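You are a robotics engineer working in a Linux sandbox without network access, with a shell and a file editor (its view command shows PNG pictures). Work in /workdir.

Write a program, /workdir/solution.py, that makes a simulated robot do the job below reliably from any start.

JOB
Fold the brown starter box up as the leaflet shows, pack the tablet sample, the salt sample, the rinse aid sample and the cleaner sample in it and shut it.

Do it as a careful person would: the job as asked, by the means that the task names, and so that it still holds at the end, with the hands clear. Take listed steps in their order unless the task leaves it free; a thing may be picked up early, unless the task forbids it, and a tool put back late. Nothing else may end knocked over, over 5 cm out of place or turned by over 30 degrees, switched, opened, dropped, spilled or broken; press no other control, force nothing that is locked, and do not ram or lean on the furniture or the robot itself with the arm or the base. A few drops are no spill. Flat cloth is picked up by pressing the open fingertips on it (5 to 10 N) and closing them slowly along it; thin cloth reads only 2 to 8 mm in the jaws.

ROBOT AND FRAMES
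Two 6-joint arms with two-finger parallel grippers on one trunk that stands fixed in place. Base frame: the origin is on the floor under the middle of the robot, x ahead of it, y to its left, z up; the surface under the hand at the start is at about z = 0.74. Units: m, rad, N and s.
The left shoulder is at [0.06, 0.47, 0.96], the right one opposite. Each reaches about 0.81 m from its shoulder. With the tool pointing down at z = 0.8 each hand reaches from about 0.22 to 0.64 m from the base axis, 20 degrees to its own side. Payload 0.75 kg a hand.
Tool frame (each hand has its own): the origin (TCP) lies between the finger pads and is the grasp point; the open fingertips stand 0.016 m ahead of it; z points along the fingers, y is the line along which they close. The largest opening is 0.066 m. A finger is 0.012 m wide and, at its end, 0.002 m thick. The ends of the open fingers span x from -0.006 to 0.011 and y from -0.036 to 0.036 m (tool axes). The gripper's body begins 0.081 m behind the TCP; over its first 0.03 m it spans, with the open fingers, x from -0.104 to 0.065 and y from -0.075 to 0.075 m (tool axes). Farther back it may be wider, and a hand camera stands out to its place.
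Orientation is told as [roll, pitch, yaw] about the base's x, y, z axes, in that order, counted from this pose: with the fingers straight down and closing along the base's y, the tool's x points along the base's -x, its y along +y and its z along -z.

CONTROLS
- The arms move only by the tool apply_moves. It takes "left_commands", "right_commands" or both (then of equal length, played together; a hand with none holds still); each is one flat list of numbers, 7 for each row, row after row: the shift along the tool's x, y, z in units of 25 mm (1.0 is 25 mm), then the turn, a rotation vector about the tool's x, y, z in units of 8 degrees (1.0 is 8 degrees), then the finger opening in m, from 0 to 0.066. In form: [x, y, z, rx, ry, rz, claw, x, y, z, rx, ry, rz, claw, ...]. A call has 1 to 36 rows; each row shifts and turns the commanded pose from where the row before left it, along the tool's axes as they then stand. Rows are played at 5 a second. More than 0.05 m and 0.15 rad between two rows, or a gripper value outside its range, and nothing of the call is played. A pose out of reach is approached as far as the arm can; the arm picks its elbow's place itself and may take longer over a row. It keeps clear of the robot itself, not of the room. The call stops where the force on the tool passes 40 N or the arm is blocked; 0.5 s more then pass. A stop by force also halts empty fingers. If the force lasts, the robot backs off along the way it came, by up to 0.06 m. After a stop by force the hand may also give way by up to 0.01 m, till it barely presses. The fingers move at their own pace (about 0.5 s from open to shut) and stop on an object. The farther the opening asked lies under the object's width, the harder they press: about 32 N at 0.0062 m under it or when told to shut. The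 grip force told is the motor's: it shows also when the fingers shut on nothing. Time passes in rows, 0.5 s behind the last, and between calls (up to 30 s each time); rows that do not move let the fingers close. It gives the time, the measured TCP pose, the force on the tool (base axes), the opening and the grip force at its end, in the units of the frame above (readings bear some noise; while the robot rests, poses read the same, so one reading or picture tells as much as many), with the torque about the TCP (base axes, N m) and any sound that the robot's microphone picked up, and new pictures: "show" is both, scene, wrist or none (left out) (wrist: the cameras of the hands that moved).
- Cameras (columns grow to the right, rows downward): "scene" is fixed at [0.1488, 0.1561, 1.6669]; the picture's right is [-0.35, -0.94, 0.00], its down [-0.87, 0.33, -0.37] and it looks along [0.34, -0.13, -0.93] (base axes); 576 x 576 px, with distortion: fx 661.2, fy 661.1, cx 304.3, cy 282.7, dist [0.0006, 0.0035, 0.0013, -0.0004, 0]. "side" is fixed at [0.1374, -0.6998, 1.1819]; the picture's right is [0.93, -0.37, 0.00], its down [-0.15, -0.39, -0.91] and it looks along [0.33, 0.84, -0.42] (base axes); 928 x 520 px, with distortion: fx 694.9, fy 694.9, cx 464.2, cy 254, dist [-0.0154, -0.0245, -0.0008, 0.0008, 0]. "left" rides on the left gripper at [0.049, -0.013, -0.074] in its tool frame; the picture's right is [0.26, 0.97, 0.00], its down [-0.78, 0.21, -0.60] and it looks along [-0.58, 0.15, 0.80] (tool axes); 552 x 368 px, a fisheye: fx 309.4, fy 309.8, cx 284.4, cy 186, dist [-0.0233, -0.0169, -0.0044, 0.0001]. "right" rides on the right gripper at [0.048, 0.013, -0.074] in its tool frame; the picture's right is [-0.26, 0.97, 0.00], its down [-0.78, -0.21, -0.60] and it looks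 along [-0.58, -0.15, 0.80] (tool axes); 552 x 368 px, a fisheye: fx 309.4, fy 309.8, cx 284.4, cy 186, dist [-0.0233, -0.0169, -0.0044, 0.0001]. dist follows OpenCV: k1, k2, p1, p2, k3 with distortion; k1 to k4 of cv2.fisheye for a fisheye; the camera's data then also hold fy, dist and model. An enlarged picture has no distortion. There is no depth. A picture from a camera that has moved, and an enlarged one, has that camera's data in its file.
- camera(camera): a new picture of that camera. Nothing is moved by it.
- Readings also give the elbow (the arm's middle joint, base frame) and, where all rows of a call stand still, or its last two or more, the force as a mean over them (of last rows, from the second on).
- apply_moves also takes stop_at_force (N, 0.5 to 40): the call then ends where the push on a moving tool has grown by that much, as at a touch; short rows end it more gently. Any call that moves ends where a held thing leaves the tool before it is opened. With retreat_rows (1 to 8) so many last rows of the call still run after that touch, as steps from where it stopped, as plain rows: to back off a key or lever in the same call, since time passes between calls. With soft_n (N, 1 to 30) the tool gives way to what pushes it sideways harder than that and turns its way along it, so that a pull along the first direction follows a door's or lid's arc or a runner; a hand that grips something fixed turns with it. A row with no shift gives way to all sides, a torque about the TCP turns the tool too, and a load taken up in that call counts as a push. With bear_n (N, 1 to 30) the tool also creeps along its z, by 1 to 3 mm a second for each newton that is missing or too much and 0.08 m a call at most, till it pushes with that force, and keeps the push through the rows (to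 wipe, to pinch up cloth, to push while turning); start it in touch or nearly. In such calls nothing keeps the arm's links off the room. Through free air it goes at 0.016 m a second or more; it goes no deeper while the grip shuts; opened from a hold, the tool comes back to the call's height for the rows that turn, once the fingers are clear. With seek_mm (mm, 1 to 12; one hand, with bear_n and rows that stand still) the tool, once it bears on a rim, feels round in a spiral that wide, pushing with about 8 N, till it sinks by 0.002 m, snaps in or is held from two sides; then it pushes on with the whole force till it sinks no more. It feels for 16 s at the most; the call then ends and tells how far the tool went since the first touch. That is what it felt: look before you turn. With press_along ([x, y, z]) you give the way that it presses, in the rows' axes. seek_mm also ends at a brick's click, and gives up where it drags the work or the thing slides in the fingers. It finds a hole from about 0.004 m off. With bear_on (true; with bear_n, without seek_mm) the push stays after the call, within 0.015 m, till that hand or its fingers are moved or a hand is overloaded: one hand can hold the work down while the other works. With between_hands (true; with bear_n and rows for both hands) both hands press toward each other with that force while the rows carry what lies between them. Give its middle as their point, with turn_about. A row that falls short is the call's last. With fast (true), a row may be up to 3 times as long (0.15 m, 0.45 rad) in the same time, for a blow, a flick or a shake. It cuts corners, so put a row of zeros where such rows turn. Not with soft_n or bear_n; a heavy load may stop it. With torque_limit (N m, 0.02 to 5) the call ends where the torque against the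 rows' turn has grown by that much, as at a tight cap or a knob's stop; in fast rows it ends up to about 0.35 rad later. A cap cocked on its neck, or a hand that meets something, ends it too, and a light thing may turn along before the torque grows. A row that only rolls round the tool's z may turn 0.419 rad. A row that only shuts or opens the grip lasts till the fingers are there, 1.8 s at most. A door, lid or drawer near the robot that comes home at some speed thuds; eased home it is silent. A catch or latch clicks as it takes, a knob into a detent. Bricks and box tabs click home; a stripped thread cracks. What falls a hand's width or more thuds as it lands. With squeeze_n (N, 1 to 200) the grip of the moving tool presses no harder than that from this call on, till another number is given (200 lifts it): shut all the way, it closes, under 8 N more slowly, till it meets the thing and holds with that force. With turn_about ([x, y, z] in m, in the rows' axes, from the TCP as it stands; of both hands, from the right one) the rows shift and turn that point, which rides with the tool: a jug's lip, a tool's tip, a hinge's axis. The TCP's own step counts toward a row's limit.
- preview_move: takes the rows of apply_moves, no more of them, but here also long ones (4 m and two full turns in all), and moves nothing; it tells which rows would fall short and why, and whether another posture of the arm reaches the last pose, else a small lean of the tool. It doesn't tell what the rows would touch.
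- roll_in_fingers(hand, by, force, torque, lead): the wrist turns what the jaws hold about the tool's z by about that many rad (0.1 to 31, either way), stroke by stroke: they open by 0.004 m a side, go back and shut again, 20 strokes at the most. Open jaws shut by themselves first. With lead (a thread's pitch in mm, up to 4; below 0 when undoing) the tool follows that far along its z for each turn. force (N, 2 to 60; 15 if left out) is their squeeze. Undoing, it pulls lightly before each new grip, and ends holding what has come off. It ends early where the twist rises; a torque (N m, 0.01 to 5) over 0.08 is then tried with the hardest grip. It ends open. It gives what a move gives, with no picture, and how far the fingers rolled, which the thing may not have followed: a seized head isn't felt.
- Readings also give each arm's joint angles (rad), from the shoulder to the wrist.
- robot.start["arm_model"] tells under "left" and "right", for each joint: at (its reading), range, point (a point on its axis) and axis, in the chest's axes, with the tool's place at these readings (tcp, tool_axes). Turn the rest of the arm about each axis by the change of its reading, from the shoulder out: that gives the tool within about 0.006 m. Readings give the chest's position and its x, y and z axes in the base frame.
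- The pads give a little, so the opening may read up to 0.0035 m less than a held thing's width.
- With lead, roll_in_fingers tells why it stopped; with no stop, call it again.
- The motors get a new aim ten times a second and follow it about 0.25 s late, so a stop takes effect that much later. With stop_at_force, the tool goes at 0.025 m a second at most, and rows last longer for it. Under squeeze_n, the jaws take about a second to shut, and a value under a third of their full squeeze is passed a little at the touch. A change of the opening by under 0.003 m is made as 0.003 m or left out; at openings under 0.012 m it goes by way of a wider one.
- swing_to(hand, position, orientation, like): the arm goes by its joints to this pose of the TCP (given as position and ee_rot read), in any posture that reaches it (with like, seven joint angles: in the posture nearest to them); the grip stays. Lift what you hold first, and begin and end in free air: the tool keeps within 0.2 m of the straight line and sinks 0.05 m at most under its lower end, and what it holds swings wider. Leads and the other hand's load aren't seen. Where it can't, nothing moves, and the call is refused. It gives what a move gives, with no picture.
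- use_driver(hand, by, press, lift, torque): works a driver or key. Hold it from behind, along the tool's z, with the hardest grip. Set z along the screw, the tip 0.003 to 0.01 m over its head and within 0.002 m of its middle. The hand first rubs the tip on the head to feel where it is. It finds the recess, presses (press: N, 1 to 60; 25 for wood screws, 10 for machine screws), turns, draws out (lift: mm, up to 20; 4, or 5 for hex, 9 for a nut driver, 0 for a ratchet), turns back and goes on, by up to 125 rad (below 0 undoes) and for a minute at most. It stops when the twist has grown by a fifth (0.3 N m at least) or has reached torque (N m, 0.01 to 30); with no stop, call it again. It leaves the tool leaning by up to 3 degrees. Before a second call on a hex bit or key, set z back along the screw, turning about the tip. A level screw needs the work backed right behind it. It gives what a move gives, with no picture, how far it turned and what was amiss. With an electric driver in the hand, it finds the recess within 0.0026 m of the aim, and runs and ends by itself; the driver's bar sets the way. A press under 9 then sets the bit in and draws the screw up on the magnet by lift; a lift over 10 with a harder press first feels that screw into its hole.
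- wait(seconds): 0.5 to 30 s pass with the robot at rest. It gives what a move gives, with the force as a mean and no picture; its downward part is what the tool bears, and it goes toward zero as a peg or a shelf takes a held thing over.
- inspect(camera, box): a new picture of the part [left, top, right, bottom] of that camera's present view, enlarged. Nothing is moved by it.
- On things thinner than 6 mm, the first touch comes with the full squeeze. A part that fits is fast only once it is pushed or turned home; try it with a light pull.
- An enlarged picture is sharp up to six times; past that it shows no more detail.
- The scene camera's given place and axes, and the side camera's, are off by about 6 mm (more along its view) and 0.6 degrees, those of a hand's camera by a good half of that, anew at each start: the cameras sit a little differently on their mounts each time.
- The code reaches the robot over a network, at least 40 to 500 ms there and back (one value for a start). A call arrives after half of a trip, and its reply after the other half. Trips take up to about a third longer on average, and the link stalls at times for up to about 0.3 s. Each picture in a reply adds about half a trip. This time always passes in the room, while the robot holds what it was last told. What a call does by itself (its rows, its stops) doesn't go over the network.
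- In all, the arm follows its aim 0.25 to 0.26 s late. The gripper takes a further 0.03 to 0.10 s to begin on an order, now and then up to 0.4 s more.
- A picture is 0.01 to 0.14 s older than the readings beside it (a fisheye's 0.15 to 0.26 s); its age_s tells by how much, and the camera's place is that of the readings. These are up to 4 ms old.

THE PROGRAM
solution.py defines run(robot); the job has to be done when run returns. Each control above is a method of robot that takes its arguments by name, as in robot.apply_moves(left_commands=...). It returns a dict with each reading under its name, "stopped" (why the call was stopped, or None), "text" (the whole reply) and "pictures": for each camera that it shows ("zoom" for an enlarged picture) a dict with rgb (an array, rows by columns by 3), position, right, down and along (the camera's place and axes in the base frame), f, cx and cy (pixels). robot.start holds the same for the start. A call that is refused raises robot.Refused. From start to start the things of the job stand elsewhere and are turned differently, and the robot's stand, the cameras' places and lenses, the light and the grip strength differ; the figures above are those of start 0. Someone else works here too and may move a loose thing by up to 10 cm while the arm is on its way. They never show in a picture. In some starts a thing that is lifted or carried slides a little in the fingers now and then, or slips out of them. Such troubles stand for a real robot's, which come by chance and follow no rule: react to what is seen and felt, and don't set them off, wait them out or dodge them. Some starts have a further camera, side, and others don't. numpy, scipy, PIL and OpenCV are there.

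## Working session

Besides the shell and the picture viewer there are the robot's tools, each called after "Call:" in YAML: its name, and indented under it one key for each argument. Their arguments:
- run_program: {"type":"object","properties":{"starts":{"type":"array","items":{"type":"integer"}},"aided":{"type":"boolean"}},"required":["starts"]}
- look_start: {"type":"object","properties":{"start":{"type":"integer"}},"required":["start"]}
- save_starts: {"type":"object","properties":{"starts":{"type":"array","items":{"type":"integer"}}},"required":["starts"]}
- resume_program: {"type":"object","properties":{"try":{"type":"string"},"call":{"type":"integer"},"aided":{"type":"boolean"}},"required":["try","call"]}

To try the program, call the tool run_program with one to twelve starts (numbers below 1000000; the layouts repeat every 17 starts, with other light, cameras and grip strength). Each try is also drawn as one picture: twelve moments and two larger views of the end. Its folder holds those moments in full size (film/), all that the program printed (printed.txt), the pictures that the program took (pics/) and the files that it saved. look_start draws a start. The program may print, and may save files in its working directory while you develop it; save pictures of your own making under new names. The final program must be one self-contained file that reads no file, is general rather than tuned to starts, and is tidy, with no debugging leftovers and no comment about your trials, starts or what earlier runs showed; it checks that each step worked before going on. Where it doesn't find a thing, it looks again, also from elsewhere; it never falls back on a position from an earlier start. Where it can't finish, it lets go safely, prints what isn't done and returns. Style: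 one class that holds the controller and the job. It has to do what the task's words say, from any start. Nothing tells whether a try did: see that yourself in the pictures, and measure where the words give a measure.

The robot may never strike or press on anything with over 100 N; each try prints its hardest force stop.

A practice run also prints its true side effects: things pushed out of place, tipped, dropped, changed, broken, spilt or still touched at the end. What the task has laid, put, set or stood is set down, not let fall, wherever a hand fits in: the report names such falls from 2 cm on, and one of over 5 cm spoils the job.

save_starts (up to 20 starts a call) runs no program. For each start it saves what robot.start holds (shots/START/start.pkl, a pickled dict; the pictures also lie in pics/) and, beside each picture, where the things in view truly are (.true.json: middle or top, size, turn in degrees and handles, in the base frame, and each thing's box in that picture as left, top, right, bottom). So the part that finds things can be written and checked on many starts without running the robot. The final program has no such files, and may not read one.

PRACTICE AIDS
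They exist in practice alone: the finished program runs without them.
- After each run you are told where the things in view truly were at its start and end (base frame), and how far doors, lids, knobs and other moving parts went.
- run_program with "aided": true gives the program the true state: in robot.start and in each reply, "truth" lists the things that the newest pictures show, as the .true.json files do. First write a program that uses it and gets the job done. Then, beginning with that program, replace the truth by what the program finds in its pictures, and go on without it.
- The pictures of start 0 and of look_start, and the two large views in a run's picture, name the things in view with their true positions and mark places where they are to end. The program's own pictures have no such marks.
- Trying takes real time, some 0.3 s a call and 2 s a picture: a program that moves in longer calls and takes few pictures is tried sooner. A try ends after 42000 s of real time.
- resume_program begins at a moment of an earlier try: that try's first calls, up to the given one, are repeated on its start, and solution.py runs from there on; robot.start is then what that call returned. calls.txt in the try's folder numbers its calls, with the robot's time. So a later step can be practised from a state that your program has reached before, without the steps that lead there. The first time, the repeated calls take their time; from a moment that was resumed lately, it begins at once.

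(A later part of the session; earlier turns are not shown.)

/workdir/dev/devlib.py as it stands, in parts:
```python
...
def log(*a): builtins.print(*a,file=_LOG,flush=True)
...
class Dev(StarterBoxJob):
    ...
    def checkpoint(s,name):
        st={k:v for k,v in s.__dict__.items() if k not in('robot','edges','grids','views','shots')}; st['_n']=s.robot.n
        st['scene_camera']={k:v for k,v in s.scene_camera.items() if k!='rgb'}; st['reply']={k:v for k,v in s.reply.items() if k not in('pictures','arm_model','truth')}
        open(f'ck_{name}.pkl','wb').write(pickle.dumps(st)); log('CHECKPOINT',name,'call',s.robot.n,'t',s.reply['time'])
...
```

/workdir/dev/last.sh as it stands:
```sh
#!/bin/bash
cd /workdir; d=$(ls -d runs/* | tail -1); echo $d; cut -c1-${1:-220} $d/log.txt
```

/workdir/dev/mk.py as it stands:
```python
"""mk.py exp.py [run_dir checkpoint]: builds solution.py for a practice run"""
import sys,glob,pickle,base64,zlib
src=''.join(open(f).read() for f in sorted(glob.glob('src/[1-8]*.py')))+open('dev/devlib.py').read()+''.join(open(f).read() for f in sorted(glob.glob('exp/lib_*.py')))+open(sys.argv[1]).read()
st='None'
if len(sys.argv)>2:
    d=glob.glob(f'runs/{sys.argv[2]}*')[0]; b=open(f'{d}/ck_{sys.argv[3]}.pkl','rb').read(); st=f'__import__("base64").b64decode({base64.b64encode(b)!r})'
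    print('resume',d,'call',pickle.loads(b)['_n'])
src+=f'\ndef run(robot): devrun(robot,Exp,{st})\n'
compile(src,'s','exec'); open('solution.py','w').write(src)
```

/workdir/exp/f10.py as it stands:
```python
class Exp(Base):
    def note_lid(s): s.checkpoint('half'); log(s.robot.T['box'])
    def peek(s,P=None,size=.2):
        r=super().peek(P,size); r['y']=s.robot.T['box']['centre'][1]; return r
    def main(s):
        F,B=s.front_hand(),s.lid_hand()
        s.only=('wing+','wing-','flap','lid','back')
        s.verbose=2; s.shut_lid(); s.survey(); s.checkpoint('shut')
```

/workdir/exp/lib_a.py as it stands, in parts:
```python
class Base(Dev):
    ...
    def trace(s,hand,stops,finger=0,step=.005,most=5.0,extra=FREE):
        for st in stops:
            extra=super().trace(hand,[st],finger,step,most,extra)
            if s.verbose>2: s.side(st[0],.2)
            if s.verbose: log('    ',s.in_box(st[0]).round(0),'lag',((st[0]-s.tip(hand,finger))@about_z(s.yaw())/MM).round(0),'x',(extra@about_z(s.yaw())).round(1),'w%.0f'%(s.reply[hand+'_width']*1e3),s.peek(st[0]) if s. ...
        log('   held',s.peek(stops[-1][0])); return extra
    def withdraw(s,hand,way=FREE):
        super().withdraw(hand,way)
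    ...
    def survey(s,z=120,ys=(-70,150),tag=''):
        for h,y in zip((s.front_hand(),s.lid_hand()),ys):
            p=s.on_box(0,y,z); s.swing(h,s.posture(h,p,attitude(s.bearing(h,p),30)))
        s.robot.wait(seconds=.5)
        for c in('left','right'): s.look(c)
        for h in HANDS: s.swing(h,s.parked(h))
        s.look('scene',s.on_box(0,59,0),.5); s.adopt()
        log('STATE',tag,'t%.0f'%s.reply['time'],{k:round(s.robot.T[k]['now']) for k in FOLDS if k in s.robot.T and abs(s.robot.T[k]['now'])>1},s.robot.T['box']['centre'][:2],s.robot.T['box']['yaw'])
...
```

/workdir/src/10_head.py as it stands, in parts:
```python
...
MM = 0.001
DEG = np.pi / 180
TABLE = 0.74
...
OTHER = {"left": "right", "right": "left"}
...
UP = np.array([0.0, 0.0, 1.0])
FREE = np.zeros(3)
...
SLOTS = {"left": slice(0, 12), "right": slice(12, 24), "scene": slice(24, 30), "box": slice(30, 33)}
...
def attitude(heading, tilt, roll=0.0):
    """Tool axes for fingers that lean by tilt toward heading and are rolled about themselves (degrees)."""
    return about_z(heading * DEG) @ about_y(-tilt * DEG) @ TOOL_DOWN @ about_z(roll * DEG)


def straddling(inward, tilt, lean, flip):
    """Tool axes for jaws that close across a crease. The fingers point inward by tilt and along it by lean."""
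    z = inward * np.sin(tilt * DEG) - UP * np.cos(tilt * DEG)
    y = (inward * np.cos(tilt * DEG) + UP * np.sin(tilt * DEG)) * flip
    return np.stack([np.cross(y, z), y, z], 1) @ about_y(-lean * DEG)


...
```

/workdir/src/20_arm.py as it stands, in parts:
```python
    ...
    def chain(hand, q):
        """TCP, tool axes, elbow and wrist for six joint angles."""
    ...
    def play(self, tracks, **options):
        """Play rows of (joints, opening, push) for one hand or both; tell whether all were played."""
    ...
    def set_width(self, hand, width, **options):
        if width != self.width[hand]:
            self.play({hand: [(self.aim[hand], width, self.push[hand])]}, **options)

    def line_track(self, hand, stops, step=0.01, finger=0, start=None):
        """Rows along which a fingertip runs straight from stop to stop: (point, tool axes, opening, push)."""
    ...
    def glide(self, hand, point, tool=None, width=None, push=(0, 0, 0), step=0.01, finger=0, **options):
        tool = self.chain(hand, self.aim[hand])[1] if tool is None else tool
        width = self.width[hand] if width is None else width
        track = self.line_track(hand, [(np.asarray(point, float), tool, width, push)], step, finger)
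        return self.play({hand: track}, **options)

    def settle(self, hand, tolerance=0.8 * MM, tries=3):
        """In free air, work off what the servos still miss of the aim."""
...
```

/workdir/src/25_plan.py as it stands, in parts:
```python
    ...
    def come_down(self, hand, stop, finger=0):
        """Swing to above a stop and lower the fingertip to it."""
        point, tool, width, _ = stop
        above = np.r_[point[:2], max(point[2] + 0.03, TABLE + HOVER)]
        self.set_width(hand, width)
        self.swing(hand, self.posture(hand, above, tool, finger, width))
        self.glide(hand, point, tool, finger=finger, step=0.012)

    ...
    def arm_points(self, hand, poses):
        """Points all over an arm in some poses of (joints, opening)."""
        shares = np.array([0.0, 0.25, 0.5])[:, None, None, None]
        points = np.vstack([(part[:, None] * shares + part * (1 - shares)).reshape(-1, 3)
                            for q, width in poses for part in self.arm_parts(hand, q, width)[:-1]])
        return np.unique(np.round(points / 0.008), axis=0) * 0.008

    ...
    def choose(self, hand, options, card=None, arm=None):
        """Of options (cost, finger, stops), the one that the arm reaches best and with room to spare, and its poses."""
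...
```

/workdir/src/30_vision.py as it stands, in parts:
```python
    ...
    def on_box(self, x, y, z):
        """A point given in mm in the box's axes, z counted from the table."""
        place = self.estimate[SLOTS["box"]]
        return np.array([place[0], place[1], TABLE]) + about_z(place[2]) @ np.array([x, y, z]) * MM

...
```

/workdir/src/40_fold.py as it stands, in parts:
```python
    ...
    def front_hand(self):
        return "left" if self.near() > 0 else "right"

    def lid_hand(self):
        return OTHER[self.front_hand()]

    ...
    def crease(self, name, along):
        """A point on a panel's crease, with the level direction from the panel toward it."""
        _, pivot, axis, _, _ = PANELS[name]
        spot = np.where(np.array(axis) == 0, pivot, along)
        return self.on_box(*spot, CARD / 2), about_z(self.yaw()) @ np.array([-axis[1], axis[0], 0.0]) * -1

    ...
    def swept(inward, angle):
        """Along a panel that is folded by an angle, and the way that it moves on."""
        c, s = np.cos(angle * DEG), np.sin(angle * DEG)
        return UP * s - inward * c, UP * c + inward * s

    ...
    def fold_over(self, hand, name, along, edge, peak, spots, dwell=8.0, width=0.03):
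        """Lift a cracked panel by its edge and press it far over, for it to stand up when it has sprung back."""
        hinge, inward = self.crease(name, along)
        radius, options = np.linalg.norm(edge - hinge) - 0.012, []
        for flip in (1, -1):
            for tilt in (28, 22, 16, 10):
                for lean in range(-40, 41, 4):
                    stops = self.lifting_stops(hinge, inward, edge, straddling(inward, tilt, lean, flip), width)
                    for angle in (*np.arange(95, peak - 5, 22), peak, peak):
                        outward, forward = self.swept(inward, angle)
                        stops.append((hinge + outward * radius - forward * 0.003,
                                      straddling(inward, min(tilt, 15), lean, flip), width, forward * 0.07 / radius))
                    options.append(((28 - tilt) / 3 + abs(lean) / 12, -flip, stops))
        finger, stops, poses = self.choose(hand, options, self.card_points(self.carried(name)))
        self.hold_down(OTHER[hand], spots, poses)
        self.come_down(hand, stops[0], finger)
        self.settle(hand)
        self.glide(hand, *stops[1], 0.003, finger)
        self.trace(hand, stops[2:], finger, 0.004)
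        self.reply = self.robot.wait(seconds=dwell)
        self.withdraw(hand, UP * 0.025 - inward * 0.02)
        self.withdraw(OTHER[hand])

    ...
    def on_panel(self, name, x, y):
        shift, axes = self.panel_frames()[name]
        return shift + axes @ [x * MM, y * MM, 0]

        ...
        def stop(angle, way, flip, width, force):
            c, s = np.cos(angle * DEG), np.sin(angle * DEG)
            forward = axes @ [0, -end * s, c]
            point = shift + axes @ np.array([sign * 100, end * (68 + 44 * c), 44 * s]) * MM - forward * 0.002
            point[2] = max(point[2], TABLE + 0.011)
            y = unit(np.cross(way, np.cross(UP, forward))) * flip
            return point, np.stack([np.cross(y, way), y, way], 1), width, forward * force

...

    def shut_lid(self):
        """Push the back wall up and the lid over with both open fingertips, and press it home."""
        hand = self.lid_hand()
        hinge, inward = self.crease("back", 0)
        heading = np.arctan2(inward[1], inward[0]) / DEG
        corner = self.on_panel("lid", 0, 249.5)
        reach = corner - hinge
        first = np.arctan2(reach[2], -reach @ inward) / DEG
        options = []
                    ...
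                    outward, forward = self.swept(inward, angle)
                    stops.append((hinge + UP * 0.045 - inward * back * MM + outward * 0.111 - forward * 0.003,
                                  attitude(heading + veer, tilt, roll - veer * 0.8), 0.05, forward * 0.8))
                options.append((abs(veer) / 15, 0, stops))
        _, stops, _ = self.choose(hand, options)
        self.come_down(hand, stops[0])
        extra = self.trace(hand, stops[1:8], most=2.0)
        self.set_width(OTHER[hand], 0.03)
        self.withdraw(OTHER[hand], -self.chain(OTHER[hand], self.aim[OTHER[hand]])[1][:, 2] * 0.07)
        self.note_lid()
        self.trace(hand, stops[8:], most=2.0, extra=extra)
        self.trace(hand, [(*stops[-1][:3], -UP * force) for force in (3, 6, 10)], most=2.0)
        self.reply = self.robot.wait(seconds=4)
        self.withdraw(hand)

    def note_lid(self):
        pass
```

Call:
resume_program:
  try: "049_start3"
  call: 940
  aided: true

```text
start 3: the program ran to its end; ended at 1528 s after 58 calls; force stops 1, the hardest at 40 N; side effects: blue coil was pushed out of place; inlet strainer was pushed out of place; hose adapter was pushed out of place; picture: runs/050_start3/film.png
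truly, at the start (base frame, m): brown starter box middle [0.395, -0.025, 0.741], turned 179.0 degrees; tablet sample middle [0.606, -0.083, 0.749], turned 175.0 degrees; brown starter box inside top [0.395, -0.026, 0.743], turned 179.0 degrees; salt sample middle [0.604, 0.042, 0.749], turned -166.0 degrees; rinse aid sample middle [0.677, -0.167, 0.749], turned -104.0 degrees; cleaner sample middle [0.595, -0.258, 0.749], turned 136.0 degrees; brown starter box front wall middle [0.396, 0.07, 0.741], turned to -0.0 degrees (shut 90.0, open 0.0); brown starter box wall top middle [0.396, 0.096, 0.741], turned to -0.0 degrees (shut 90.0, open 0.0); brown starter box right front ear middle [0.282, 0.074, 0.741], turned to -0.0 degrees (shut 90.0, open 0.0); brown starter box lid middle [0.392, -0.208, 0.741], turned to -0.0 degrees (shut 90.0, open 0.0); brown starter box inner wall middle [0.397, 0.121, 0.741], turned to 0.0 degrees (shut 90.0, open 0.0); brown starter box right side middle [0.28, -0.023, 0.741], turned to 0.0 degrees (shut 90.0, open 0.0); brown starter box lid flap middle [0.391, -0.292, 0.741], turned to 0.0 degrees (shut 90.0, open 0.0); brown starter box right lid wing middle [0.288, -0.209, 0.741], turned to 0.0 degrees (shut 90.0, open 0.0); brown starter box back wall middle [0.393, -0.119, 0.741], turned to -0.0 degrees (shut 90.0, open 0.0); brass hose adapter middle [0.358, 0.212, 0.759], turned -90.0 degrees
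truly, at the end (base frame, m): brown starter box middle [0.406, 0.218, 0.741], turned 176.0 degrees; tablet sample middle [0.606, -0.083, 0.749], turned 175.0 degrees; brown starter box inside top [0.406, 0.216, 0.743], turned 176.0 degrees; salt sample middle [0.604, 0.042, 0.749], turned -166.0 degrees; rinse aid sample middle [0.677, -0.167, 0.749], turned -104.0 degrees; cleaner sample middle [0.595, -0.258, 0.749], turned 136.0 degrees; green flow restrictor middle [0.351, 0.34, 0.746], turned -86.0 degrees; yellow strainer middle [0.335, 0.315, 0.75], turned -30.0 degrees; brass hose adapter middle [0.36, 0.311, 0.759], turned -63.0 degrees; brown starter box right front ear middle [0.348, 0.29, 0.765], turned to 89.6 degrees (shut 90.0, open 0.0); brown starter box wall top middle [0.411, 0.286, 0.787], turned to 80.3 degrees (shut 90.0, open 0.0); inlet valve body middle [0.452, 0.44, 0.765], turned -90.0 degrees; brown starter box front wall middle [0.411, 0.289, 0.764], turned to 89.4 degrees (shut 90.0, open 0.0); brown starter box inner wall middle [0.411, 0.282, 0.766], turned to 98.7 degrees (shut 90.0, open 0.0); orange coil middle [0.45, 0.342, 0.755], turned -94.0 degrees; brown starter box right side middle [0.315, 0.224, 0.764], turned to 88.9 degrees (shut 90.0, open 0.0)
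truly, parts that move: brown starter box front wall turns from 90 (shut) to 0 (open) degrees: -0 at the start, -0 to 89.4 on the way, 89.4 at the end; brown starter box wall top turns from 90 (shut) to 0 (open) degrees: -0 at the start, -0 to 80.3 on the way, 80.3 at the end; brown starter box right front ear turns from 90 (shut) to 0 (open) degrees: -0 at the start, -0 to 89.6 on the way, 89.6 at the end; brown starter box lid turns from 90 (shut) to 0 (open) degrees: -0 at the start, -6.6 to 12.3 on the way, 0.3 at the end; brown starter box inner wall turns from 90 (shut) to 0 (open) degrees: 0 at the start, 0 to 98.9 on the way, 98.7 at the end; brown starter box right side turns from 90 (shut) to 0 (open) degrees: 0 at the start, 0 to 90.5 on the way, 88.9 at the end; brown starter box lid flap turns from 90 (shut) to 0 (open) degrees: 0 at the start, 0 to 172 on the way, 128.8 at the end; brown starter box right lid wing turns from 90 (shut) to 0 (open) degrees: 0 at the start, 0 to 96.8 on the way, 95.4 at the end
```

```bash
cd /workdir; dev/last.sh 200
```

```text
runs/050_start3
  choice right cost 0 lacks [0. 0. 0. 0.] at [ -0. 247.  48.] z [ 0.   -0.57 -0.82] q [ 23.  26. 118.  60.  38.  63.]
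     [ -0. 221.  48.] lag [  7. -12.   3.] x [-0.  -2.  -0.4] w51 {'flap': 104, 'wing-': 101, 'wing+': 95, 'y': 0.046}
     [ -0. 206.  76.] lag [-2.  4. -0.] x [ 0.1 -1.1  0. ] w50 {'flap': 104, 'lid': 12, 'wing+': 95, 'wing-': 101, 'y': 0.046}
     [ -0. 187. 101.] lag [-3.  4. -1.] x [-0.1 -0.5  0.1] w51 {'flap': 104, 'lid': 5, 'wing+': 95, 'wing-': 101, 'y': 0.046}
     [ -0. 164. 123.] lag [-1. -0.  1.] x [-0.3 -0.7  0.3] w50 {'flap': 104, 'lid': 7, 'wing+': 95, 'wing-': 101, 'y': 0.046}
     [ -0. 127. 141.] lag [-0.  2. -1.] x [-0.1 -0.2  0.2] w51 {'flap': 104, 'lid': 8, 'wing+': 95, 'wing-': 101, 'y': 0.046}
     [ -0.  89. 153.] lag [-0.  0. -0.] x [-0.1 -0.2  0.2] w51 {'flap': 104, 'lid': 8, 'wing+': 95, 'wing-': 101, 'y': 0.046}
     [ -0.  55. 156.] lag [-1.  1. -1.] x [-0.5 -0.6 -0.3] w51 {'flap': 104, 'lid': 9, 'wing+': 95, 'wing-': 101, 'y': 0.046}
   held {'flap': 104, 'lid': 9, 'wing+': 95, 'wing-': 101, 'y': 0.046}
CHECKPOINT half call 962 t 1494.7
{'name': 'brown starter box', 'centre': [0.395, 0.141, 0.743], 'size': [0.183, 0.143, 0.003], 'yaw': 180.0, 'tilt': 1, 'foot_top_z': [0.74, 0.746]}
     [  2. 126. 148.] lag [-2.  1.  1.] x [-0.6 -0.6 -0.2] w51 {'flap': 104, 'lid': 4, 'wing+': 95, 'wing-': 101, 'back': 62, 'y': 0.144}
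     [  2. 101. 133.] lag [0. 0. 1.] x [-0.3 -0.1  0.2] w51 {'lid': 3, 'flap': 104, 'wing+': 95, 'wing-': 101, 'back': 60, 'y': 0.144}
     [  2.  83. 113.] lag [ 3. -3. -0.] x [-0.4 -0.7 -0.1] w51 {'lid': 3, 'back': 63, 'flap': 104, 'wing+': 95, 'wing-': 101, 'y': 0.147}
     [ 2. 76. 96.] lag [ 1. -1. -0.] x [-0.5 -1.  -0.3] w51 {'lid': 4, 'back': 73, 'flap': 104, 'wing+': 95, 'wing-': 101, 'y': 0.154}
     [ 2. 73. 84.] lag [ 1. -1.  0.] x [-0.3 -0.8 -0.2] w51 {'lid': 5, 'back': 77, 'flap': 104, 'wing+': 95, 'wing-': 101, 'y': 0.161}
     [ 2. 70. 73.] lag [ 2.  1. -3.] x [-0.1 -0.6 -0.6] w51 {'lid': 5, 'back': 78, 'flap': 108, 'wing+': 95, 'wing-': 101, 'y': 0.166}
     [ 2. 65. 61.] lag [  4.   4. -12.] x [ 0.2 -0.3 -2. ] w50 {'lid': 2, 'back': 82, 'flap': 118, 'wing+': 95, 'wing-': 101, 'y': 0.168}
     [ 2. 62. 49.] lag [  5.   7. -23.] x [-0.  -0.4 -2. ] w50 {'lid': -6, 'back': 90, 'flap': 119, 'wing-': 101, 'wing+': 95, 'y': 0.168}
   held {'lid': -7, 'back': 90, 'flap': 119, 'wing-': 101, 'wing+': 95, 'y': 0.168}
     [ 2. 62. 49.] lag [  6.   7. -23.] x [ 0.1 -0.2 -2. ] w50 {'lid': -6, 'back': 90, 'flap': 119, 'wing-': 101, 'wing+': 95, 'y': 0.168}
     [ 2. 62. 49.] lag [  7.   7. -23.] x [ 0.1 -0.2 -2. ] w50 {'lid': -6, 'back': 90, 'flap': 119, 'wing-': 101, 'wing+': 95, 'y': 0.168}
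   STOP call 984 stopped in row 1 (right hand): the force on the tool passed its limit at 40 N (the readings are from after the stop); the commanded pose is now the me
     [ 2. 62. 49.] lag [ 10.   5. -24.] x [ 0.2 -0.1 -2. ] w51 {'back': 84, 'flap': 117, 'wing-': 101, 'wing+': 95, 'y': 0.172}
   held {'back': 84, 'flap': 116, 'wing-': 101, 'wing+': 95, 'y': 0.172}
STATE  t1528 {'front': 89, 'top': 80, 'inner': 99, 'back': 69, 'flap': 129, 'side+': 89, 'ear+': 90, 'rear+': 88, 'wing+': 95, 'side-': 89, 'ear-': 90, 'rear-': 88, 'wing-': 101} [0.406, 0.218] 176.0
CHECKPOINT shut call 998 t 1528.3
```

```bash
cd /workdir; python3 - <<'E'
s=open('src/40_fold.py').read()
s=s.replace("self.withdraw(OTHER[hand], -self.chain(OTHER[hand], self.aim[OTHER[hand]])[1][:, 2] * 0.07)","self.withdraw(OTHER[hand])")
open('src/40_fold.py','w').write(s)
E
python3 dev/mk.py exp/f10.py 049 back
```

```text
resume runs/049_start3 call 940
```

Call:
resume_program:
  try: "049_start3"
  call: 940
  aided: true

```text
start 3: the program ran to its end; ended at 1528 s after 58 calls; force stops 1, the hardest at 40 N; side effects: blue coil was pushed out of place; inlet strainer was pushed out of place; hose adapter was pushed out of place; picture: runs/051_start3/film.png
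truly, at the start (base frame, m): brown starter box middle [0.395, -0.025, 0.741], turned 179.0 degrees; tablet sample middle [0.606, -0.083, 0.749], turned 175.0 degrees; brown starter box inside top [0.395, -0.026, 0.743], turned 179.0 degrees; salt sample middle [0.604, 0.042, 0.749], turned -166.0 degrees; rinse aid sample middle [0.677, -0.167, 0.749], turned -104.0 degrees; cleaner sample middle [0.595, -0.258, 0.749], turned 136.0 degrees; brown starter box front wall middle [0.396, 0.07, 0.741], turned to -0.0 degrees (shut 90.0, open 0.0); brown starter box wall top middle [0.396, 0.096, 0.741], turned to -0.0 degrees (shut 90.0, open 0.0); brown starter box right front ear middle [0.282, 0.074, 0.741], turned to -0.0 degrees (shut 90.0, open 0.0); brown starter box lid middle [0.392, -0.208, 0.741], turned to -0.0 degrees (shut 90.0, open 0.0); brown starter box inner wall middle [0.397, 0.121, 0.741], turned to 0.0 degrees (shut 90.0, open 0.0); brown starter box right side middle [0.28, -0.023, 0.741], turned to 0.0 degrees (shut 90.0, open 0.0); brown starter box lid flap middle [0.391, -0.292, 0.741], turned to 0.0 degrees (shut 90.0, open 0.0); brown starter box right lid wing middle [0.288, -0.209, 0.741], turned to 0.0 degrees (shut 90.0, open 0.0); brown starter box back wall middle [0.393, -0.119, 0.741], turned to -0.0 degrees (shut 90.0, open 0.0); brass hose adapter middle [0.358, 0.212, 0.759], turned -90.0 degrees
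truly, at the end (base frame, m): brown starter box middle [0.406, 0.218, 0.741], turned 177.0 degrees; tablet sample middle [0.606, -0.083, 0.749], turned 175.0 degrees; brown starter box inside top [0.406, 0.216, 0.743], turned 177.0 degrees; salt sample middle [0.604, 0.042, 0.749], turned -166.0 degrees; rinse aid sample middle [0.677, -0.167, 0.749], turned -104.0 degrees; cleaner sample middle [0.595, -0.258, 0.749], turned 136.0 degrees; yellow strainer middle [0.337, 0.321, 0.75], turned -48.0 degrees; green flow restrictor middle [0.353, 0.335, 0.746], turned -92.0 degrees; brass hose adapter middle [0.361, 0.311, 0.759], turned -83.0 degrees; brown starter box right front ear middle [0.346, 0.29, 0.765], turned to 89.6 degrees (shut 90.0, open 0.0); brown starter box wall top middle [0.41, 0.286, 0.787], turned to 80.4 degrees (shut 90.0, open 0.0); inlet valve body middle [0.452, 0.44, 0.765], turned -90.0 degrees; brown starter box front wall middle [0.41, 0.29, 0.764], turned to 89.4 degrees (shut 90.0, open 0.0); brown starter box inner wall middle [0.409, 0.283, 0.766], turned to 98.6 degrees (shut 90.0, open 0.0); orange coil middle [0.449, 0.343, 0.755], turned -93.0 degrees; bamboo tray middle [0.423, -0.563, 0.751], turned -90.0 degrees
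truly, parts that move: brown starter box front wall turns from 90 (shut) to 0 (open) degrees: -0 at the start, -0 to 89.4 on the way, 89.4 at the end; brown starter box wall top turns from 90 (shut) to 0 (open) degrees: -0 at the start, -0 to 80.4 on the way, 80.4 at the end; brown starter box right front ear turns from 90 (shut) to 0 (open) degrees: -0 at the start, -0 to 89.6 on the way, 89.6 at the end; brown starter box lid turns from 90 (shut) to 0 (open) degrees: -0 at the start, -6.3 to 9.7 on the way, 0.4 at the end; brown starter box inner wall turns from 90 (shut) to 0 (open) degrees: 0 at the start, 0 to 98.7 on the way, 98.6 at the end; brown starter box right side turns from 90 (shut) to 0 (open) degrees: 0 at the start, 0 to 89.1 on the way, 88.9 at the end; brown starter box lid flap turns from 90 (shut) to 0 (open) degrees: 0 at the start, 0 to 128.6 on the way, 128.2 at the end; brown starter box right lid wing turns from 90 (shut) to 0 (open) degrees: 0 at the start, 0 to 95.4 on the way, 95.4 at the end
```

```bash
cd /workdir; dev/last.sh 200 | tail -22
```

```text
     [ -0. 127. 141.] lag [-1.  1. -2.] x [-0.  -0.2  0.4] w51 {'flap': 104, 'lid': 8, 'wing+': 95, 'wing-': 101, 'y': 0.046}
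     [ -0.  89. 153.] lag [-1.  1. -0.] x [0.1 0.2 0.5] w51 {'flap': 104, 'lid': 8, 'wing+': 95, 'wing-': 101, 'y': 0.046}
     [ -0.  55. 156.] lag [-1.  2. -2.] x [0.  0.3 0.2] w51 {'flap': 104, 'lid': 10, 'wing+': 95, 'wing-': 101, 'y': 0.046}
   held {'flap': 104, 'lid': 10, 'wing+': 95, 'wing-': 101, 'y': 0.046}
CHECKPOINT half call 962 t 1494.3
{'name': 'brown starter box', 'centre': [0.395, 0.144, 0.744], 'size': [0.183, 0.143, 0.003], 'yaw': 180.0, 'tilt': 2, 'foot_top_z': [0.74, 0.748]}
     [  2. 129. 148.] lag [-1. -0.  0.] x [-0.3 -0.1  0.1] w51 {'flap': 104, 'lid': 3, 'wing+': 95, 'wing-': 101, 'back': 60, 'y': 0.143}
     [  2. 104. 133.] lag [-0.  1.  0.] x [-0.1  0.3  0.4] w51 {'lid': 3, 'flap': 104, 'wing+': 95, 'wing-': 101, 'back': 60, 'y': 0.142}
     [  2.  86. 113.] lag [ 2. -2. -1.] x [-0.3 -0.4 -0. ] w50 {'lid': 3, 'back': 63, 'flap': 104, 'wing+': 95, 'wing-': 101, 'y': 0.147}
     [ 2. 79. 96.] lag [ 2. -1. -0.] x [-0.4 -0.7 -0.2] w51 {'lid': 4, 'back': 73, 'flap': 104, 'wing+': 95, 'wing-': 101, 'y': 0.152}
     [ 2. 76. 84.] lag [ 1. -1.  0.] x [-0.3 -0.7 -0.2] w51 {'lid': 5, 'back': 78, 'flap': 104, 'wing+': 95, 'wing-': 101, 'y': 0.157}
     [ 2. 73. 73.] lag [ 1.  1. -3.] x [-0.1 -0.3 -0.5] w51 {'lid': 6, 'back': 80, 'flap': 113, 'wing+': 95, 'wing-': 101, 'y': 0.163}
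     [ 2. 68. 61.] lag [  4.   4. -12.] x [ 0.1 -0.3 -2. ] w51 {'lid': 3, 'back': 82, 'flap': 118, 'wing-': 101, 'wing+': 95, 'y': 0.167}
     [ 2. 64. 49.] lag [  6.   6. -23.] x [-0.  -0.4 -2. ] w50 {'lid': -6, 'back': 91, 'flap': 119, 'wing-': 101, 'wing+': 95, 'y': 0.168}
   held {'lid': -6, 'back': 91, 'flap': 119, 'wing-': 101, 'wing+': 95, 'y': 0.168}
     [ 2. 64. 49.] lag [  6.   7. -23.] x [-0.  -0.3 -2. ] w50 {'lid': -6, 'back': 91, 'flap': 119, 'wing-': 101, 'wing+': 95, 'y': 0.168}
     [ 2. 64. 49.] lag [  8.   7. -23.] x [ 0.2 -0.1 -2. ] w50 {'lid': -6, 'back': 91, 'flap': 119, 'wing-': 101, 'wing+': 95, 'y': 0.168}
   STOP call 984 stopped in row 1 (right hand): the force on the tool passed its limit at 40 N (the readings are from after the stop); the commanded pose is now the me
     [ 2. 64. 49.] lag [ 11.   6. -24.] x [ 0.3  0.1 -2. ] w51 {'back': 84, 'flap': 117, 'wing-': 101, 'wing+': 95, 'y': 0.173}
   held {'back': 84, 'flap': 116, 'wing-': 101, 'wing+': 95, 'y': 0.173}
STATE  t1528 {'front': 89, 'top': 80, 'inner': 99, 'back': 70, 'flap': 129, 'side+': 89, 'ear+': 90, 'rear+': 88, 'wing+': 95, 'side-': 89, 'ear-': 90, 'rear-': 88, 'wing-': 101} [0.406, 0.218] 177.0
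CHECKPOINT shut call 998 t 1527.7
```

```bash
cd /workdir; python3 - <<'E'
s=open('src/40_fold.py').read()
old=s[s.index("    def shut_lid(self):"):s.index("    def note_lid(self):")]
new='''    def steady_front(self, arm):
        """Press on the top of the front wall. The back of the finger is then a ramp that leads the flap in."""
        hand, inward = self.front_hand(), self.crease("front", 0)[1]
        point = self.on_box(0, -62, 48)
        options = [(abs(lean) / 8 + abs(tilt - 45) / 5, 0, [(point, straddling(inward, tilt, lean, flip), 0.0, FREE)])
                   for flip in (1, -1) for tilt in (40, 45, 50) for lean in range(-24, 25, 6)]
        _, ((_, tool, _, _),), _ = self.choose(hand, options, None, arm)
        self.come_down(hand, (point + UP * 0.012 - inward * 0.02, tool, 0.0, FREE))
        self.glide(hand, point + UP * 0.008)
        self.settle(hand)
        self.play({hand: self.line_track(hand, [(point + UP * 0.001, tool, 0.0, FREE), (point, tool, 0.0, -UP * 2),
                                                (point, tool, 0.0, -UP * 5)], 0.003)})

    def shut_lid(self):
        """Push the back wall up and the lid over with both open fingertips, and press it home."""
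        hand = self.lid_hand()
        hinge, inward = self.crease("back", 0)
        heading = np.arctan2(inward[1], inward[0]) / DEG
        corner = self.on_panel("lid", 0, 249.5)
        reach = corner - hinge
        first = np.arctan2(reach[2], -reach @ inward) / DEG
        options = []
        for roll in (0, 180):
            for veer in range(-30, 31, 10):
                tool = attitude(heading + veer, 35, roll - veer * 0.8)
                under = corner + tool[:, 2] * min(0.036, (corner[2] - TABLE - 0.007) / -tool[2, 2])
                stops = [(under - inward * 0.035, tool, 0.05, FREE), (under - inward * 0.012, tool, 0.05, FREE)]
                for angle, deep in zip(np.linspace(first, 55, 4)[1:], (0.034, 0.032, 0.03)):
                    stops.append((hinge + self.swept(inward, angle)[0] * 0.178 + tool[:, 2] * deep - inward * 0.008, tool, 0.05, FREE))
                for angle, radius in ((70, 0.15), (85, 0.152)):
                    outward, forward = self.swept(inward, angle)
                    stops.append((hinge + outward * radius - forward * 0.004, tool, 0.05, forward * 0.5))
                for angle, back in ((100, 0), (115, 0), (130, 0), (145, 2), (155, 3), (162, 4), (168, 4), (174, 2), (180, 0)):
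                    outward, forward = self.swept(inward, angle)
                    stops.append((hinge + UP * 0.045 - inward * back * MM + outward * 0.105 - forward * 0.003,
                                  tool, 0.05, forward * 0.8))
                options.append((abs(veer) / 15, 0, stops))
        _, stops, poses = self.choose(hand, options)
        self.come_down(hand, stops[0])
        self.trace(hand, stops[1:10], most=2.0)
        self.reply = self.robot.wait(seconds=3)
        self.play({hand: self.line_track(hand, [(*stop[:3], FREE) for stop in stops[8:3:-1]], 0.008)})
        self.set_width(OTHER[hand], 0.03)
        self.withdraw(OTHER[hand])
        self.steady_front(self.arm_points(hand, poses[-1:]))
        self.note_lid()
        extra = self.trace(hand, stops[5:-2], most=2.0)
        self.withdraw(OTHER[hand], -inward * 0.025)
        self.trace(hand, stops[-2:], most=2.0, extra=extra)
        self.trace(hand, [(*stops[-1][:3], -UP * force) for force in (3, 6, 10)], most=2.0)
        self.reply = self.robot.wait(seconds=4)
        self.withdraw(hand)

'''
open('src/40_fold.py','w').write(s.replace(old,new))
E
python3 dev/mk.py exp/f10.py 049 back
```

```text
resume runs/049_start3 call 940
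```

Call:
resume_program:
  try: "049_start3"
  call: 940
  aided: true

```text
start 3: the program ran to its end; ended at 1564 s after 82 calls; force stops 0; side effects: none; picture: runs/052_start3/film.png
truly, at the start (base frame, m): brown starter box middle [0.395, -0.025, 0.741], turned 179.0 degrees; tablet sample middle [0.606, -0.083, 0.749], turned 175.0 degrees; brown starter box inside top [0.395, -0.026, 0.743], turned 179.0 degrees; salt sample middle [0.604, 0.042, 0.749], turned -166.0 degrees; rinse aid sample middle [0.677, -0.167, 0.749], turned -104.0 degrees; cleaner sample middle [0.595, -0.258, 0.749], turned 136.0 degrees; brown starter box front wall middle [0.396, 0.07, 0.741], turned to -0.0 degrees (shut 90.0, open 0.0); brown starter box wall top middle [0.396, 0.096, 0.741], turned to -0.0 degrees (shut 90.0, open 0.0); brown starter box right front ear middle [0.282, 0.074, 0.741], turned to -0.0 degrees (shut 90.0, open 0.0); brown starter box lid middle [0.392, -0.208, 0.741], turned to -0.0 degrees (shut 90.0, open 0.0); brown starter box inner wall middle [0.397, 0.121, 0.741], turned to 0.0 degrees (shut 90.0, open 0.0); brown starter box right side middle [0.28, -0.023, 0.741], turned to 0.0 degrees (shut 90.0, open 0.0); brown starter box lid flap middle [0.391, -0.292, 0.741], turned to 0.0 degrees (shut 90.0, open 0.0); brown starter box right lid wing middle [0.288, -0.209, 0.741], turned to 0.0 degrees (shut 90.0, open 0.0); brown starter box back wall middle [0.393, -0.119, 0.741], turned to -0.0 degrees (shut 90.0, open 0.0); brass hose adapter middle [0.358, 0.212, 0.759], turned -90.0 degrees
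truly, at the end (base frame, m): brown starter box middle [0.401, 0.089, 0.741], turned 178.0 degrees; tablet sample middle [0.606, -0.083, 0.749], turned 175.0 degrees; brown starter box inside top [0.401, 0.087, 0.743], turned 178.0 degrees; salt sample middle [0.604, 0.042, 0.749], turned -166.0 degrees; rinse aid sample middle [0.677, -0.167, 0.749], turned -104.0 degrees; cleaner sample middle [0.595, -0.258, 0.749], turned 136.0 degrees; green flow restrictor middle [0.353, 0.33, 0.746], turned -90.0 degrees; inlet valve body middle [0.452, 0.44, 0.765], turned -90.0 degrees; yellow strainer middle [0.348, 0.275, 0.75], turned -90.0 degrees; orange coil middle [0.446, 0.311, 0.755], turned -95.0 degrees; bamboo tray middle [0.423, -0.563, 0.751], turned -90.0 degrees; steel plunger middle [0.433, 0.588, 0.765], turned -90.0 degrees; brass hose adapter middle [0.358, 0.214, 0.759], turned -89.0 degrees; plunger block middle [0.433, 0.61, 0.748], turned -90.0 degrees; blue coil middle [0.446, 0.229, 0.755], turned -83.0 degrees; brown starter box right front ear middle [0.34, 0.159, 0.764], turned to 89.6 degrees (shut 90.0, open 0.0)
truly, parts that move: brown starter box front wall turns from 90 (shut) to 0 (open) degrees: -0 at the start, -0 to 89.5 on the way, 89.4 at the end; brown starter box wall top turns from 90 (shut) to 0 (open) degrees: -0 at the start, -0 to 85.4 on the way, 85.4 at the end; brown starter box right front ear turns from 90 (shut) to 0 (open) degrees: -0 at the start, -0 to 89.6 on the way, 89.6 at the end; brown starter box lid turns from 90 (shut) to 0 (open) degrees: -0 at the start, -1.3 to 93.2 on the way, 55.7 at the end; brown starter box inner wall turns from 90 (shut) to 0 (open) degrees: 0 at the start, 0 to 98.7 on the way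, 93.7 at the end; brown starter box right side turns from 90 (shut) to 0 (open) degrees: 0 at the start, 0 to 89.5 on the way, 89.5 at the end; brown starter box lid flap turns from 90 (shut) to 0 (open) degrees: 0 at the start, 0 to 143.5 on the way, 103.3 at the end; brown starter box right lid wing turns from 90 (shut) to 0 (open) degrees: 0 at the start, 0 to 95.4 on the way, 95.4 at the end
```

```bash
cd /workdir; dev/last.sh 200 | tail -28
```

```text
     [ -0. 127. 141.] lag [-1.  3. -1.] x [-0.1 -0.1  0.4] w51 {'flap': 104, 'lid': 9, 'wing+': 95, 'wing-': 101, 'y': 0.047}
     [ -0.  89. 153.] lag [ 0. -0. -0.] x [-0.2 -0.2  0.2] w50 {'flap': 104, 'lid': 9, 'wing+': 95, 'wing-': 101, 'y': 0.047}
     [ -0.  56. 150.] lag [-2.  2. -2.] x [-0.5 -0.3 -0.2] w50 {'flap': 104, 'lid': 9, 'wing+': 95, 'wing-': 101, 'y': 0.047}
     [ -0.  30. 143.] lag [ 2. -2.  1.] x [-0.5 -0.8 -0.2] w50 {'flap': 104, 'lid': 21, 'wing+': 95, 'wing-': 101, 'y': 0.047}
     [ -0.   6. 129.] lag [ 2. -1.  0.] x [-0.2 -0.5 -0.1] w50 {'flap': 104, 'lid': 37, 'wing+': 95, 'wing-': 101, 'y': 0.047}
   held {'flap': 104, 'lid': 37, 'wing+': 95, 'wing-': 101, 'y': 0.047}
  choice left cost 0 lacks [0. 0. 0. 0.] at [  0. -62.  48.] z [-0.    0.71 -0.71] q [ -28.   34.  107.  -70.   44. -146.]
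CHECKPOINT half call 976 t 1518.2
{'name': 'brown starter box', 'centre': [0.397, 0.064, 0.741], 'size': [0.183, 0.143, 0.003], 'yaw': 174.0, 'tilt': 0, 'foot_top_z': [0.74, 0.743]}
     [-12. 148. 141.] lag [-1. -0.  0.] x [-0.3 -0.4 -0.2] w51 {'flap': 104, 'lid': 17, 'wing-': 101, 'y': 0.064}
     [ -8. 111. 153.] lag [-0. -0. -0.] x [-0.5 -0.7 -0.5] w50 {'flap': 104, 'lid': 20, 'wing-': 101, 'wing+': 95, 'y': 0.064}
     [ -4.  78. 150.] lag [-2.  1.  0.] x [-0.6 -0.6 -0.4] w50 {'flap': 104, 'lid': 23, 'wing-': 101, 'wing+': 95, 'y': 0.064}
     [ -1.  52. 143.] lag [ 0. -1.  0.] x [-0.8 -1.  -0.5] w50 {'flap': 104, 'lid': 25, 'wing-': 101, 'wing+': 95, 'y': 0.064}
     [  1.  29. 129.] lag [ 3. -0. -0.] x [-0.4 -0.6 -0.4] w51 {'lid': 30, 'flap': 104, 'wing-': 101, 'wing+': 95, 'y': 0.064}
     [  3.  12. 109.] lag [ 3. -1. -1.] x [-0.2 -0.9 -0.6] w51 {'lid': 44, 'flap': 104, 'wing+': 95, 'wing-': 101, 'y': 0.064}
     [ 4.  3. 94.] lag [ 2. -0. -2.] x [-0.1 -1.  -0.9] w51 {'lid': 55, 'flap': 104, 'wing+': 95, 'wing-': 101, 'y': 0.064}
     [ 4. -1. 82.] lag [ 1. -0.  1.] x [ 0.  -0.8 -0.7] w51 {'lid': 66, 'flap': 104, 'wing+': 95, 'wing-': 101, 'y': 0.064}
     [ 4. -4. 71.] lag [ 0. -0.  0.] x [-0.  -0.9 -0.7] w51 {'flap': 103, 'lid': 74, 'wing+': 95, 'back': 90, 'y': 0.064}
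   held {'flap': 103, 'lid': 74, 'wing+': 95, 'back': 90, 'y': 0.064}
     [10. -2. 60.] lag [-1.  0.  1.] x [-0.1 -0.9 -0.6] w50 {'lid': 82, 'flap': 103, 'back': 90, 'wing+': 95, 'wing-': 101, 'y': 0.07}
     [10. -5. 49.] lag [-1. -0. -1.] x [-0.5 -1.6 -1.1] w51 {'lid': 90, 'flap': 103, 'back': 90, 'wing+': 95, 'wing-': 101, 'y': 0.071}
   held {'lid': 90, 'flap': 103, 'back': 90, 'wing+': 95, 'wing-': 101, 'y': 0.071}
     [10. -5. 49.] lag [-1. -0.  3.] x [0.2 0.5 0.7] w50 {'lid': 93, 'flap': 103, 'back': 90, 'wing+': 95, 'y': 0.071}
     [10. -5. 49.] lag [-0. -0.  3.] x [0.4 1.  1.4] w51 {'lid': 93, 'flap': 103, 'back': 90, 'wing+': 95, 'y': 0.071}
     [10. -5. 49.] lag [-1. -1.  3.] x [0.5 1.1 1.6] w50 {'lid': 93, 'flap': 103, 'back': 90, 'wing+': 95, 'y': 0.071}
   held {'lid': 93, 'flap': 103, 'back': 90, 'wing+': 95, 'y': 0.071}
STATE  t1564 {'front': 89, 'top': 85, 'inner': 94, 'back': 52, 'lid': 56, 'flap': 103, 'side+': 90, 'ear+': 90, 'rear+': 89, 'wing+': 95, 'side-': 89, 'ear-': 90, 'rear-': 89, 'wing-': 101} [0.401, 0.
CHECKPOINT shut call 1022 t 1563.9
```

```bash
cd /workdir; python3 - <<'E'
s=open('src/40_fold.py').read()
old=s[s.index("    def steady_front(self, arm):"):s.index("    def note_lid(self):")]
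open('exp/old/shut_v1.txt','w').write(old)
new='''    def on_lid(self, angle, radius, height):
        """A point (mm) beside the lid, when the back wall is upright and the lid folded by an angle; and the way it shuts."""
        hinge, inward = self.crease("back", 0)
        outward, forward = self.swept(inward, 90 + angle)
        return hinge + UP * 0.045 + (outward * radius - forward * height) * MM, forward

    def lower_lid(self):
        """Push the back wall up and the lid half over with one finger; the other finger ends behind the back wall."""
        hand = self.lid_hand()
        hinge, inward = self.crease("back", 0)
        reach = self.on_panel("lid", 0, 249.5) - hinge
        first = np.arctan2(reach[2], -reach @ inward) / DEG
        options = []
        for flip in (1, -1):
            for lean in range(-24, 25, 6):
                tool = straddling(inward, 48, lean, flip)
                ramp = (inward * np.sin(20 * DEG) - UP * np.cos(20 * DEG)) * 0.028 - inward * 0.003
                stops = [(hinge + reach + ramp - inward * back, tool, 0.02, FREE) for back in (0.025, 0.002)]
                for angle in np.linspace(first, 66, 4)[1:]:
                    outward, forward = self.swept(inward, angle)
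                    stops.append((hinge + outward * 0.177 + ramp, tool, 0.02, forward * 0.4 - outward * 0.5))
                outward, forward = self.swept(inward, 82)
                stops.append((hinge + outward * 0.14 - forward * 0.003, tool, 0.03, forward * 0.5))
                for angle, radius in ((8, 80), (18, 62), (30, 52), (42, 46), (52, 46), (61, 46)):
                    point, forward = self.on_lid(angle, radius, 2.5)
                    stops.append((point, straddling(inward, 44, lean, flip), 0.056, forward * 55 / radius))
                options.append((abs(lean) / 8, flip, stops))
        finger, stops, poses = self.choose(hand, options)
        self.come_down(hand, stops[0], finger)
        extra = self.trace(hand, stops[1:-2], finger, most=2.0)
        self.set_width(OTHER[hand], 0.02)
        self.withdraw(OTHER[hand], UP * 0.024)
        self.trace(hand, stops[-2:], finger, most=2.0, extra=extra)
        return poses[-1:]

    def tuck_flap(self, arm):
        """With one finger on the lid and one on the flap, bend the flap in behind the front wall and press the lid home."""
        hand, inward = self.front_hand(), self.crease("front", 0)[1]
        way = [(50, 25, 66, 0), (62, 25, 66, 0), (67, 25, 66, 0), (67, 32, 50, 0.6), (67, 40, 38, 1.4), (72, 40, 38, 1.4),
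               (77.5, 40, 38, 1.4), (78.5, 28, 46, 0), (80, 15, 60, 0), (85, 12, 62, 0), (90, 10, 62, 0)]
        options = []
        for flip in (1, -1):
            for lean in range(-24, 25, 6):
                stops = []
                for angle, tilt, width, squeeze in way:
                    point, forward = self.on_lid(angle, 98, 2)
                    stops.append((point, straddling(inward, tilt - 90 + max(angle, 67), lean, flip), width * MM,
                                  forward * 0.6 * (angle > 62) + inward * squeeze))
                options.append((abs(lean) / 6, flip, stops))
        finger, stops, _ = self.choose(hand, options, None, arm)
        self.come_down(hand, stops[0], finger)
        self.settle(hand)
        self.note_lid()
        self.trace(hand, stops[1:], finger, 0.004, most=2.5)
        self.trace(hand, [(*stops[-1][:3], -UP * force) for force in (3, 6)], finger, most=1.0)
        self.reply = self.robot.wait(seconds=8)
        self.withdraw(OTHER[hand], UP * 0.01 + inward * 0.015)
        self.withdraw(hand)

'''
open('src/40_fold.py','w').write(s.replace(old,new))
E
cat > exp/f10.py <<'E'
class Exp(Base):
    def note_lid(s): s.checkpoint('half'); log(s.robot.T['box'])
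    def peek(s,P=None,size=.2):
        r=super().peek(P,size); r['y']=s.robot.T['box']['centre'][1]; return r
    def park(s,hand): Dev.park(s,hand)
    def main(s):
        F,B=s.front_hand(),s.lid_hand()
        s.only=('flap','lid','back')
        s.verbose=2; poses=s.lower_lid(); s.peek(); b=s.robot.T['box']; s.estimate[SLOTS['box']]=[*b['centre'][:2],b['yaw']*DEG]; s.verbose=3
        s.tuck_flap(s.arm_points(B,poses)); s.survey(); s.checkpoint('shut')
E
python3 dev/mk.py exp/f10.py 048 back
```

```text
resume runs/048_start3 call 925
```

Call:
resume_program:
  try: "048_start3"
  call: 925
  aided: true

```text
start 3: the program ran to its end; ended at 1506 s after 86 calls; force stops 0; side effects: hose adapter was pushed out of place; picture: runs/053_start3/film.png
truly, at the start (base frame, m): brown starter box middle [0.395, -0.025, 0.741], turned 179.0 degrees; tablet sample middle [0.606, -0.083, 0.749], turned 175.0 degrees; brown starter box inside top [0.395, -0.026, 0.743], turned 179.0 degrees; salt sample middle [0.604, 0.042, 0.749], turned -166.0 degrees; rinse aid sample middle [0.677, -0.167, 0.749], turned -104.0 degrees; cleaner sample middle [0.595, -0.258, 0.749], turned 136.0 degrees; brown starter box front wall middle [0.396, 0.07, 0.741], turned to -0.0 degrees (shut 90.0, open 0.0); brown starter box wall top middle [0.396, 0.096, 0.741], turned to -0.0 degrees (shut 90.0, open 0.0); brown starter box right front ear middle [0.282, 0.074, 0.741], turned to -0.0 degrees (shut 90.0, open 0.0); brown starter box lid middle [0.392, -0.208, 0.741], turned to -0.0 degrees (shut 90.0, open 0.0); brown starter box inner wall middle [0.397, 0.121, 0.741], turned to 0.0 degrees (shut 90.0, open 0.0); brown starter box right side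 middle [0.28, -0.023, 0.741], turned to 0.0 degrees (shut 90.0, open 0.0); brown starter box lid flap middle [0.391, -0.292, 0.741], turned to 0.0 degrees (shut 90.0, open 0.0); brown starter box right lid wing middle [0.288, -0.209, 0.741], turned to 0.0 degrees (shut 90.0, open 0.0); brown starter box back wall middle [0.393, -0.119, 0.741], turned to -0.0 degrees (shut 90.0, open 0.0); brass hose adapter middle [0.358, 0.212, 0.759], turned -90.0 degrees
truly, at the end (base frame, m): brown starter box middle [0.394, 0.182, 0.741], turned 176.0 degrees; tablet sample middle [0.606, -0.083, 0.749], turned 175.0 degrees; brown starter box inside top [0.394, 0.18, 0.743], turned 176.0 degrees; salt sample middle [0.604, 0.042, 0.749], turned -166.0 degrees; rinse aid sample middle [0.677, -0.167, 0.749], turned -104.0 degrees; cleaner sample middle [0.595, -0.258, 0.749], turned 136.0 degrees; yellow strainer middle [0.336, 0.321, 0.75], turned -100.0 degrees; green flow restrictor middle [0.355, 0.335, 0.746], turned -95.0 degrees; inlet valve body middle [0.452, 0.44, 0.765], turned -90.0 degrees; brass hose adapter middle [0.355, 0.275, 0.759], turned -97.0 degrees; brown starter box right front ear middle [0.335, 0.254, 0.765], turned to 89.6 degrees (shut 90.0, open 0.0); brown starter box wall top middle [0.399, 0.25, 0.787], turned to 80.5 degrees (shut 90.0, open 0.0); orange coil middle [0.445, 0.315, 0.755], turned -96.0 degrees; brown starter box front wall middle [0.399, 0.253, 0.764], turned to 89.4 degrees (shut 90.0, open 0.0); bamboo tray middle [0.423, -0.563, 0.751], turned -90.0 degrees; brown starter box inner wall middle [0.398, 0.246, 0.766], turned to 98.5 degrees (shut 90.0, open 0.0)
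truly, parts that move: brown starter box front wall turns from 90 (shut) to 0 (open) degrees: -0 at the start, -0 to 89.4 on the way, 89.4 at the end; brown starter box wall top turns from 90 (shut) to 0 (open) degrees: -0 at the start, -0 to 80.5 on the way, 80.5 at the end; brown starter box right front ear turns from 90 (shut) to 0 (open) degrees: -0 at the start, -0 to 89.6 on the way, 89.6 at the end; brown starter box lid turns from 90 (shut) to 0 (open) degrees: -0 at the start, -0.8 to 33.6 on the way, 12.9 at the end; brown starter box inner wall turns from 90 (shut) to 0 (open) degrees: 0 at the start, 0 to 98.9 on the way, 98.5 at the end; brown starter box right side turns from 90 (shut) to 0 (open) degrees: 0 at the start, 0 to 90.5 on the way, 89 at the end; brown starter box lid flap turns from 90 (shut) to 0 (open) degrees: 0 at the start, 0 to 88.6 on the way, 88.5 at the end; brown starter box right lid wing turns from 90 (shut) to 0 (open) degrees: 0 at the start, 0 to 96.9 on the way, 95.7 at the end
```

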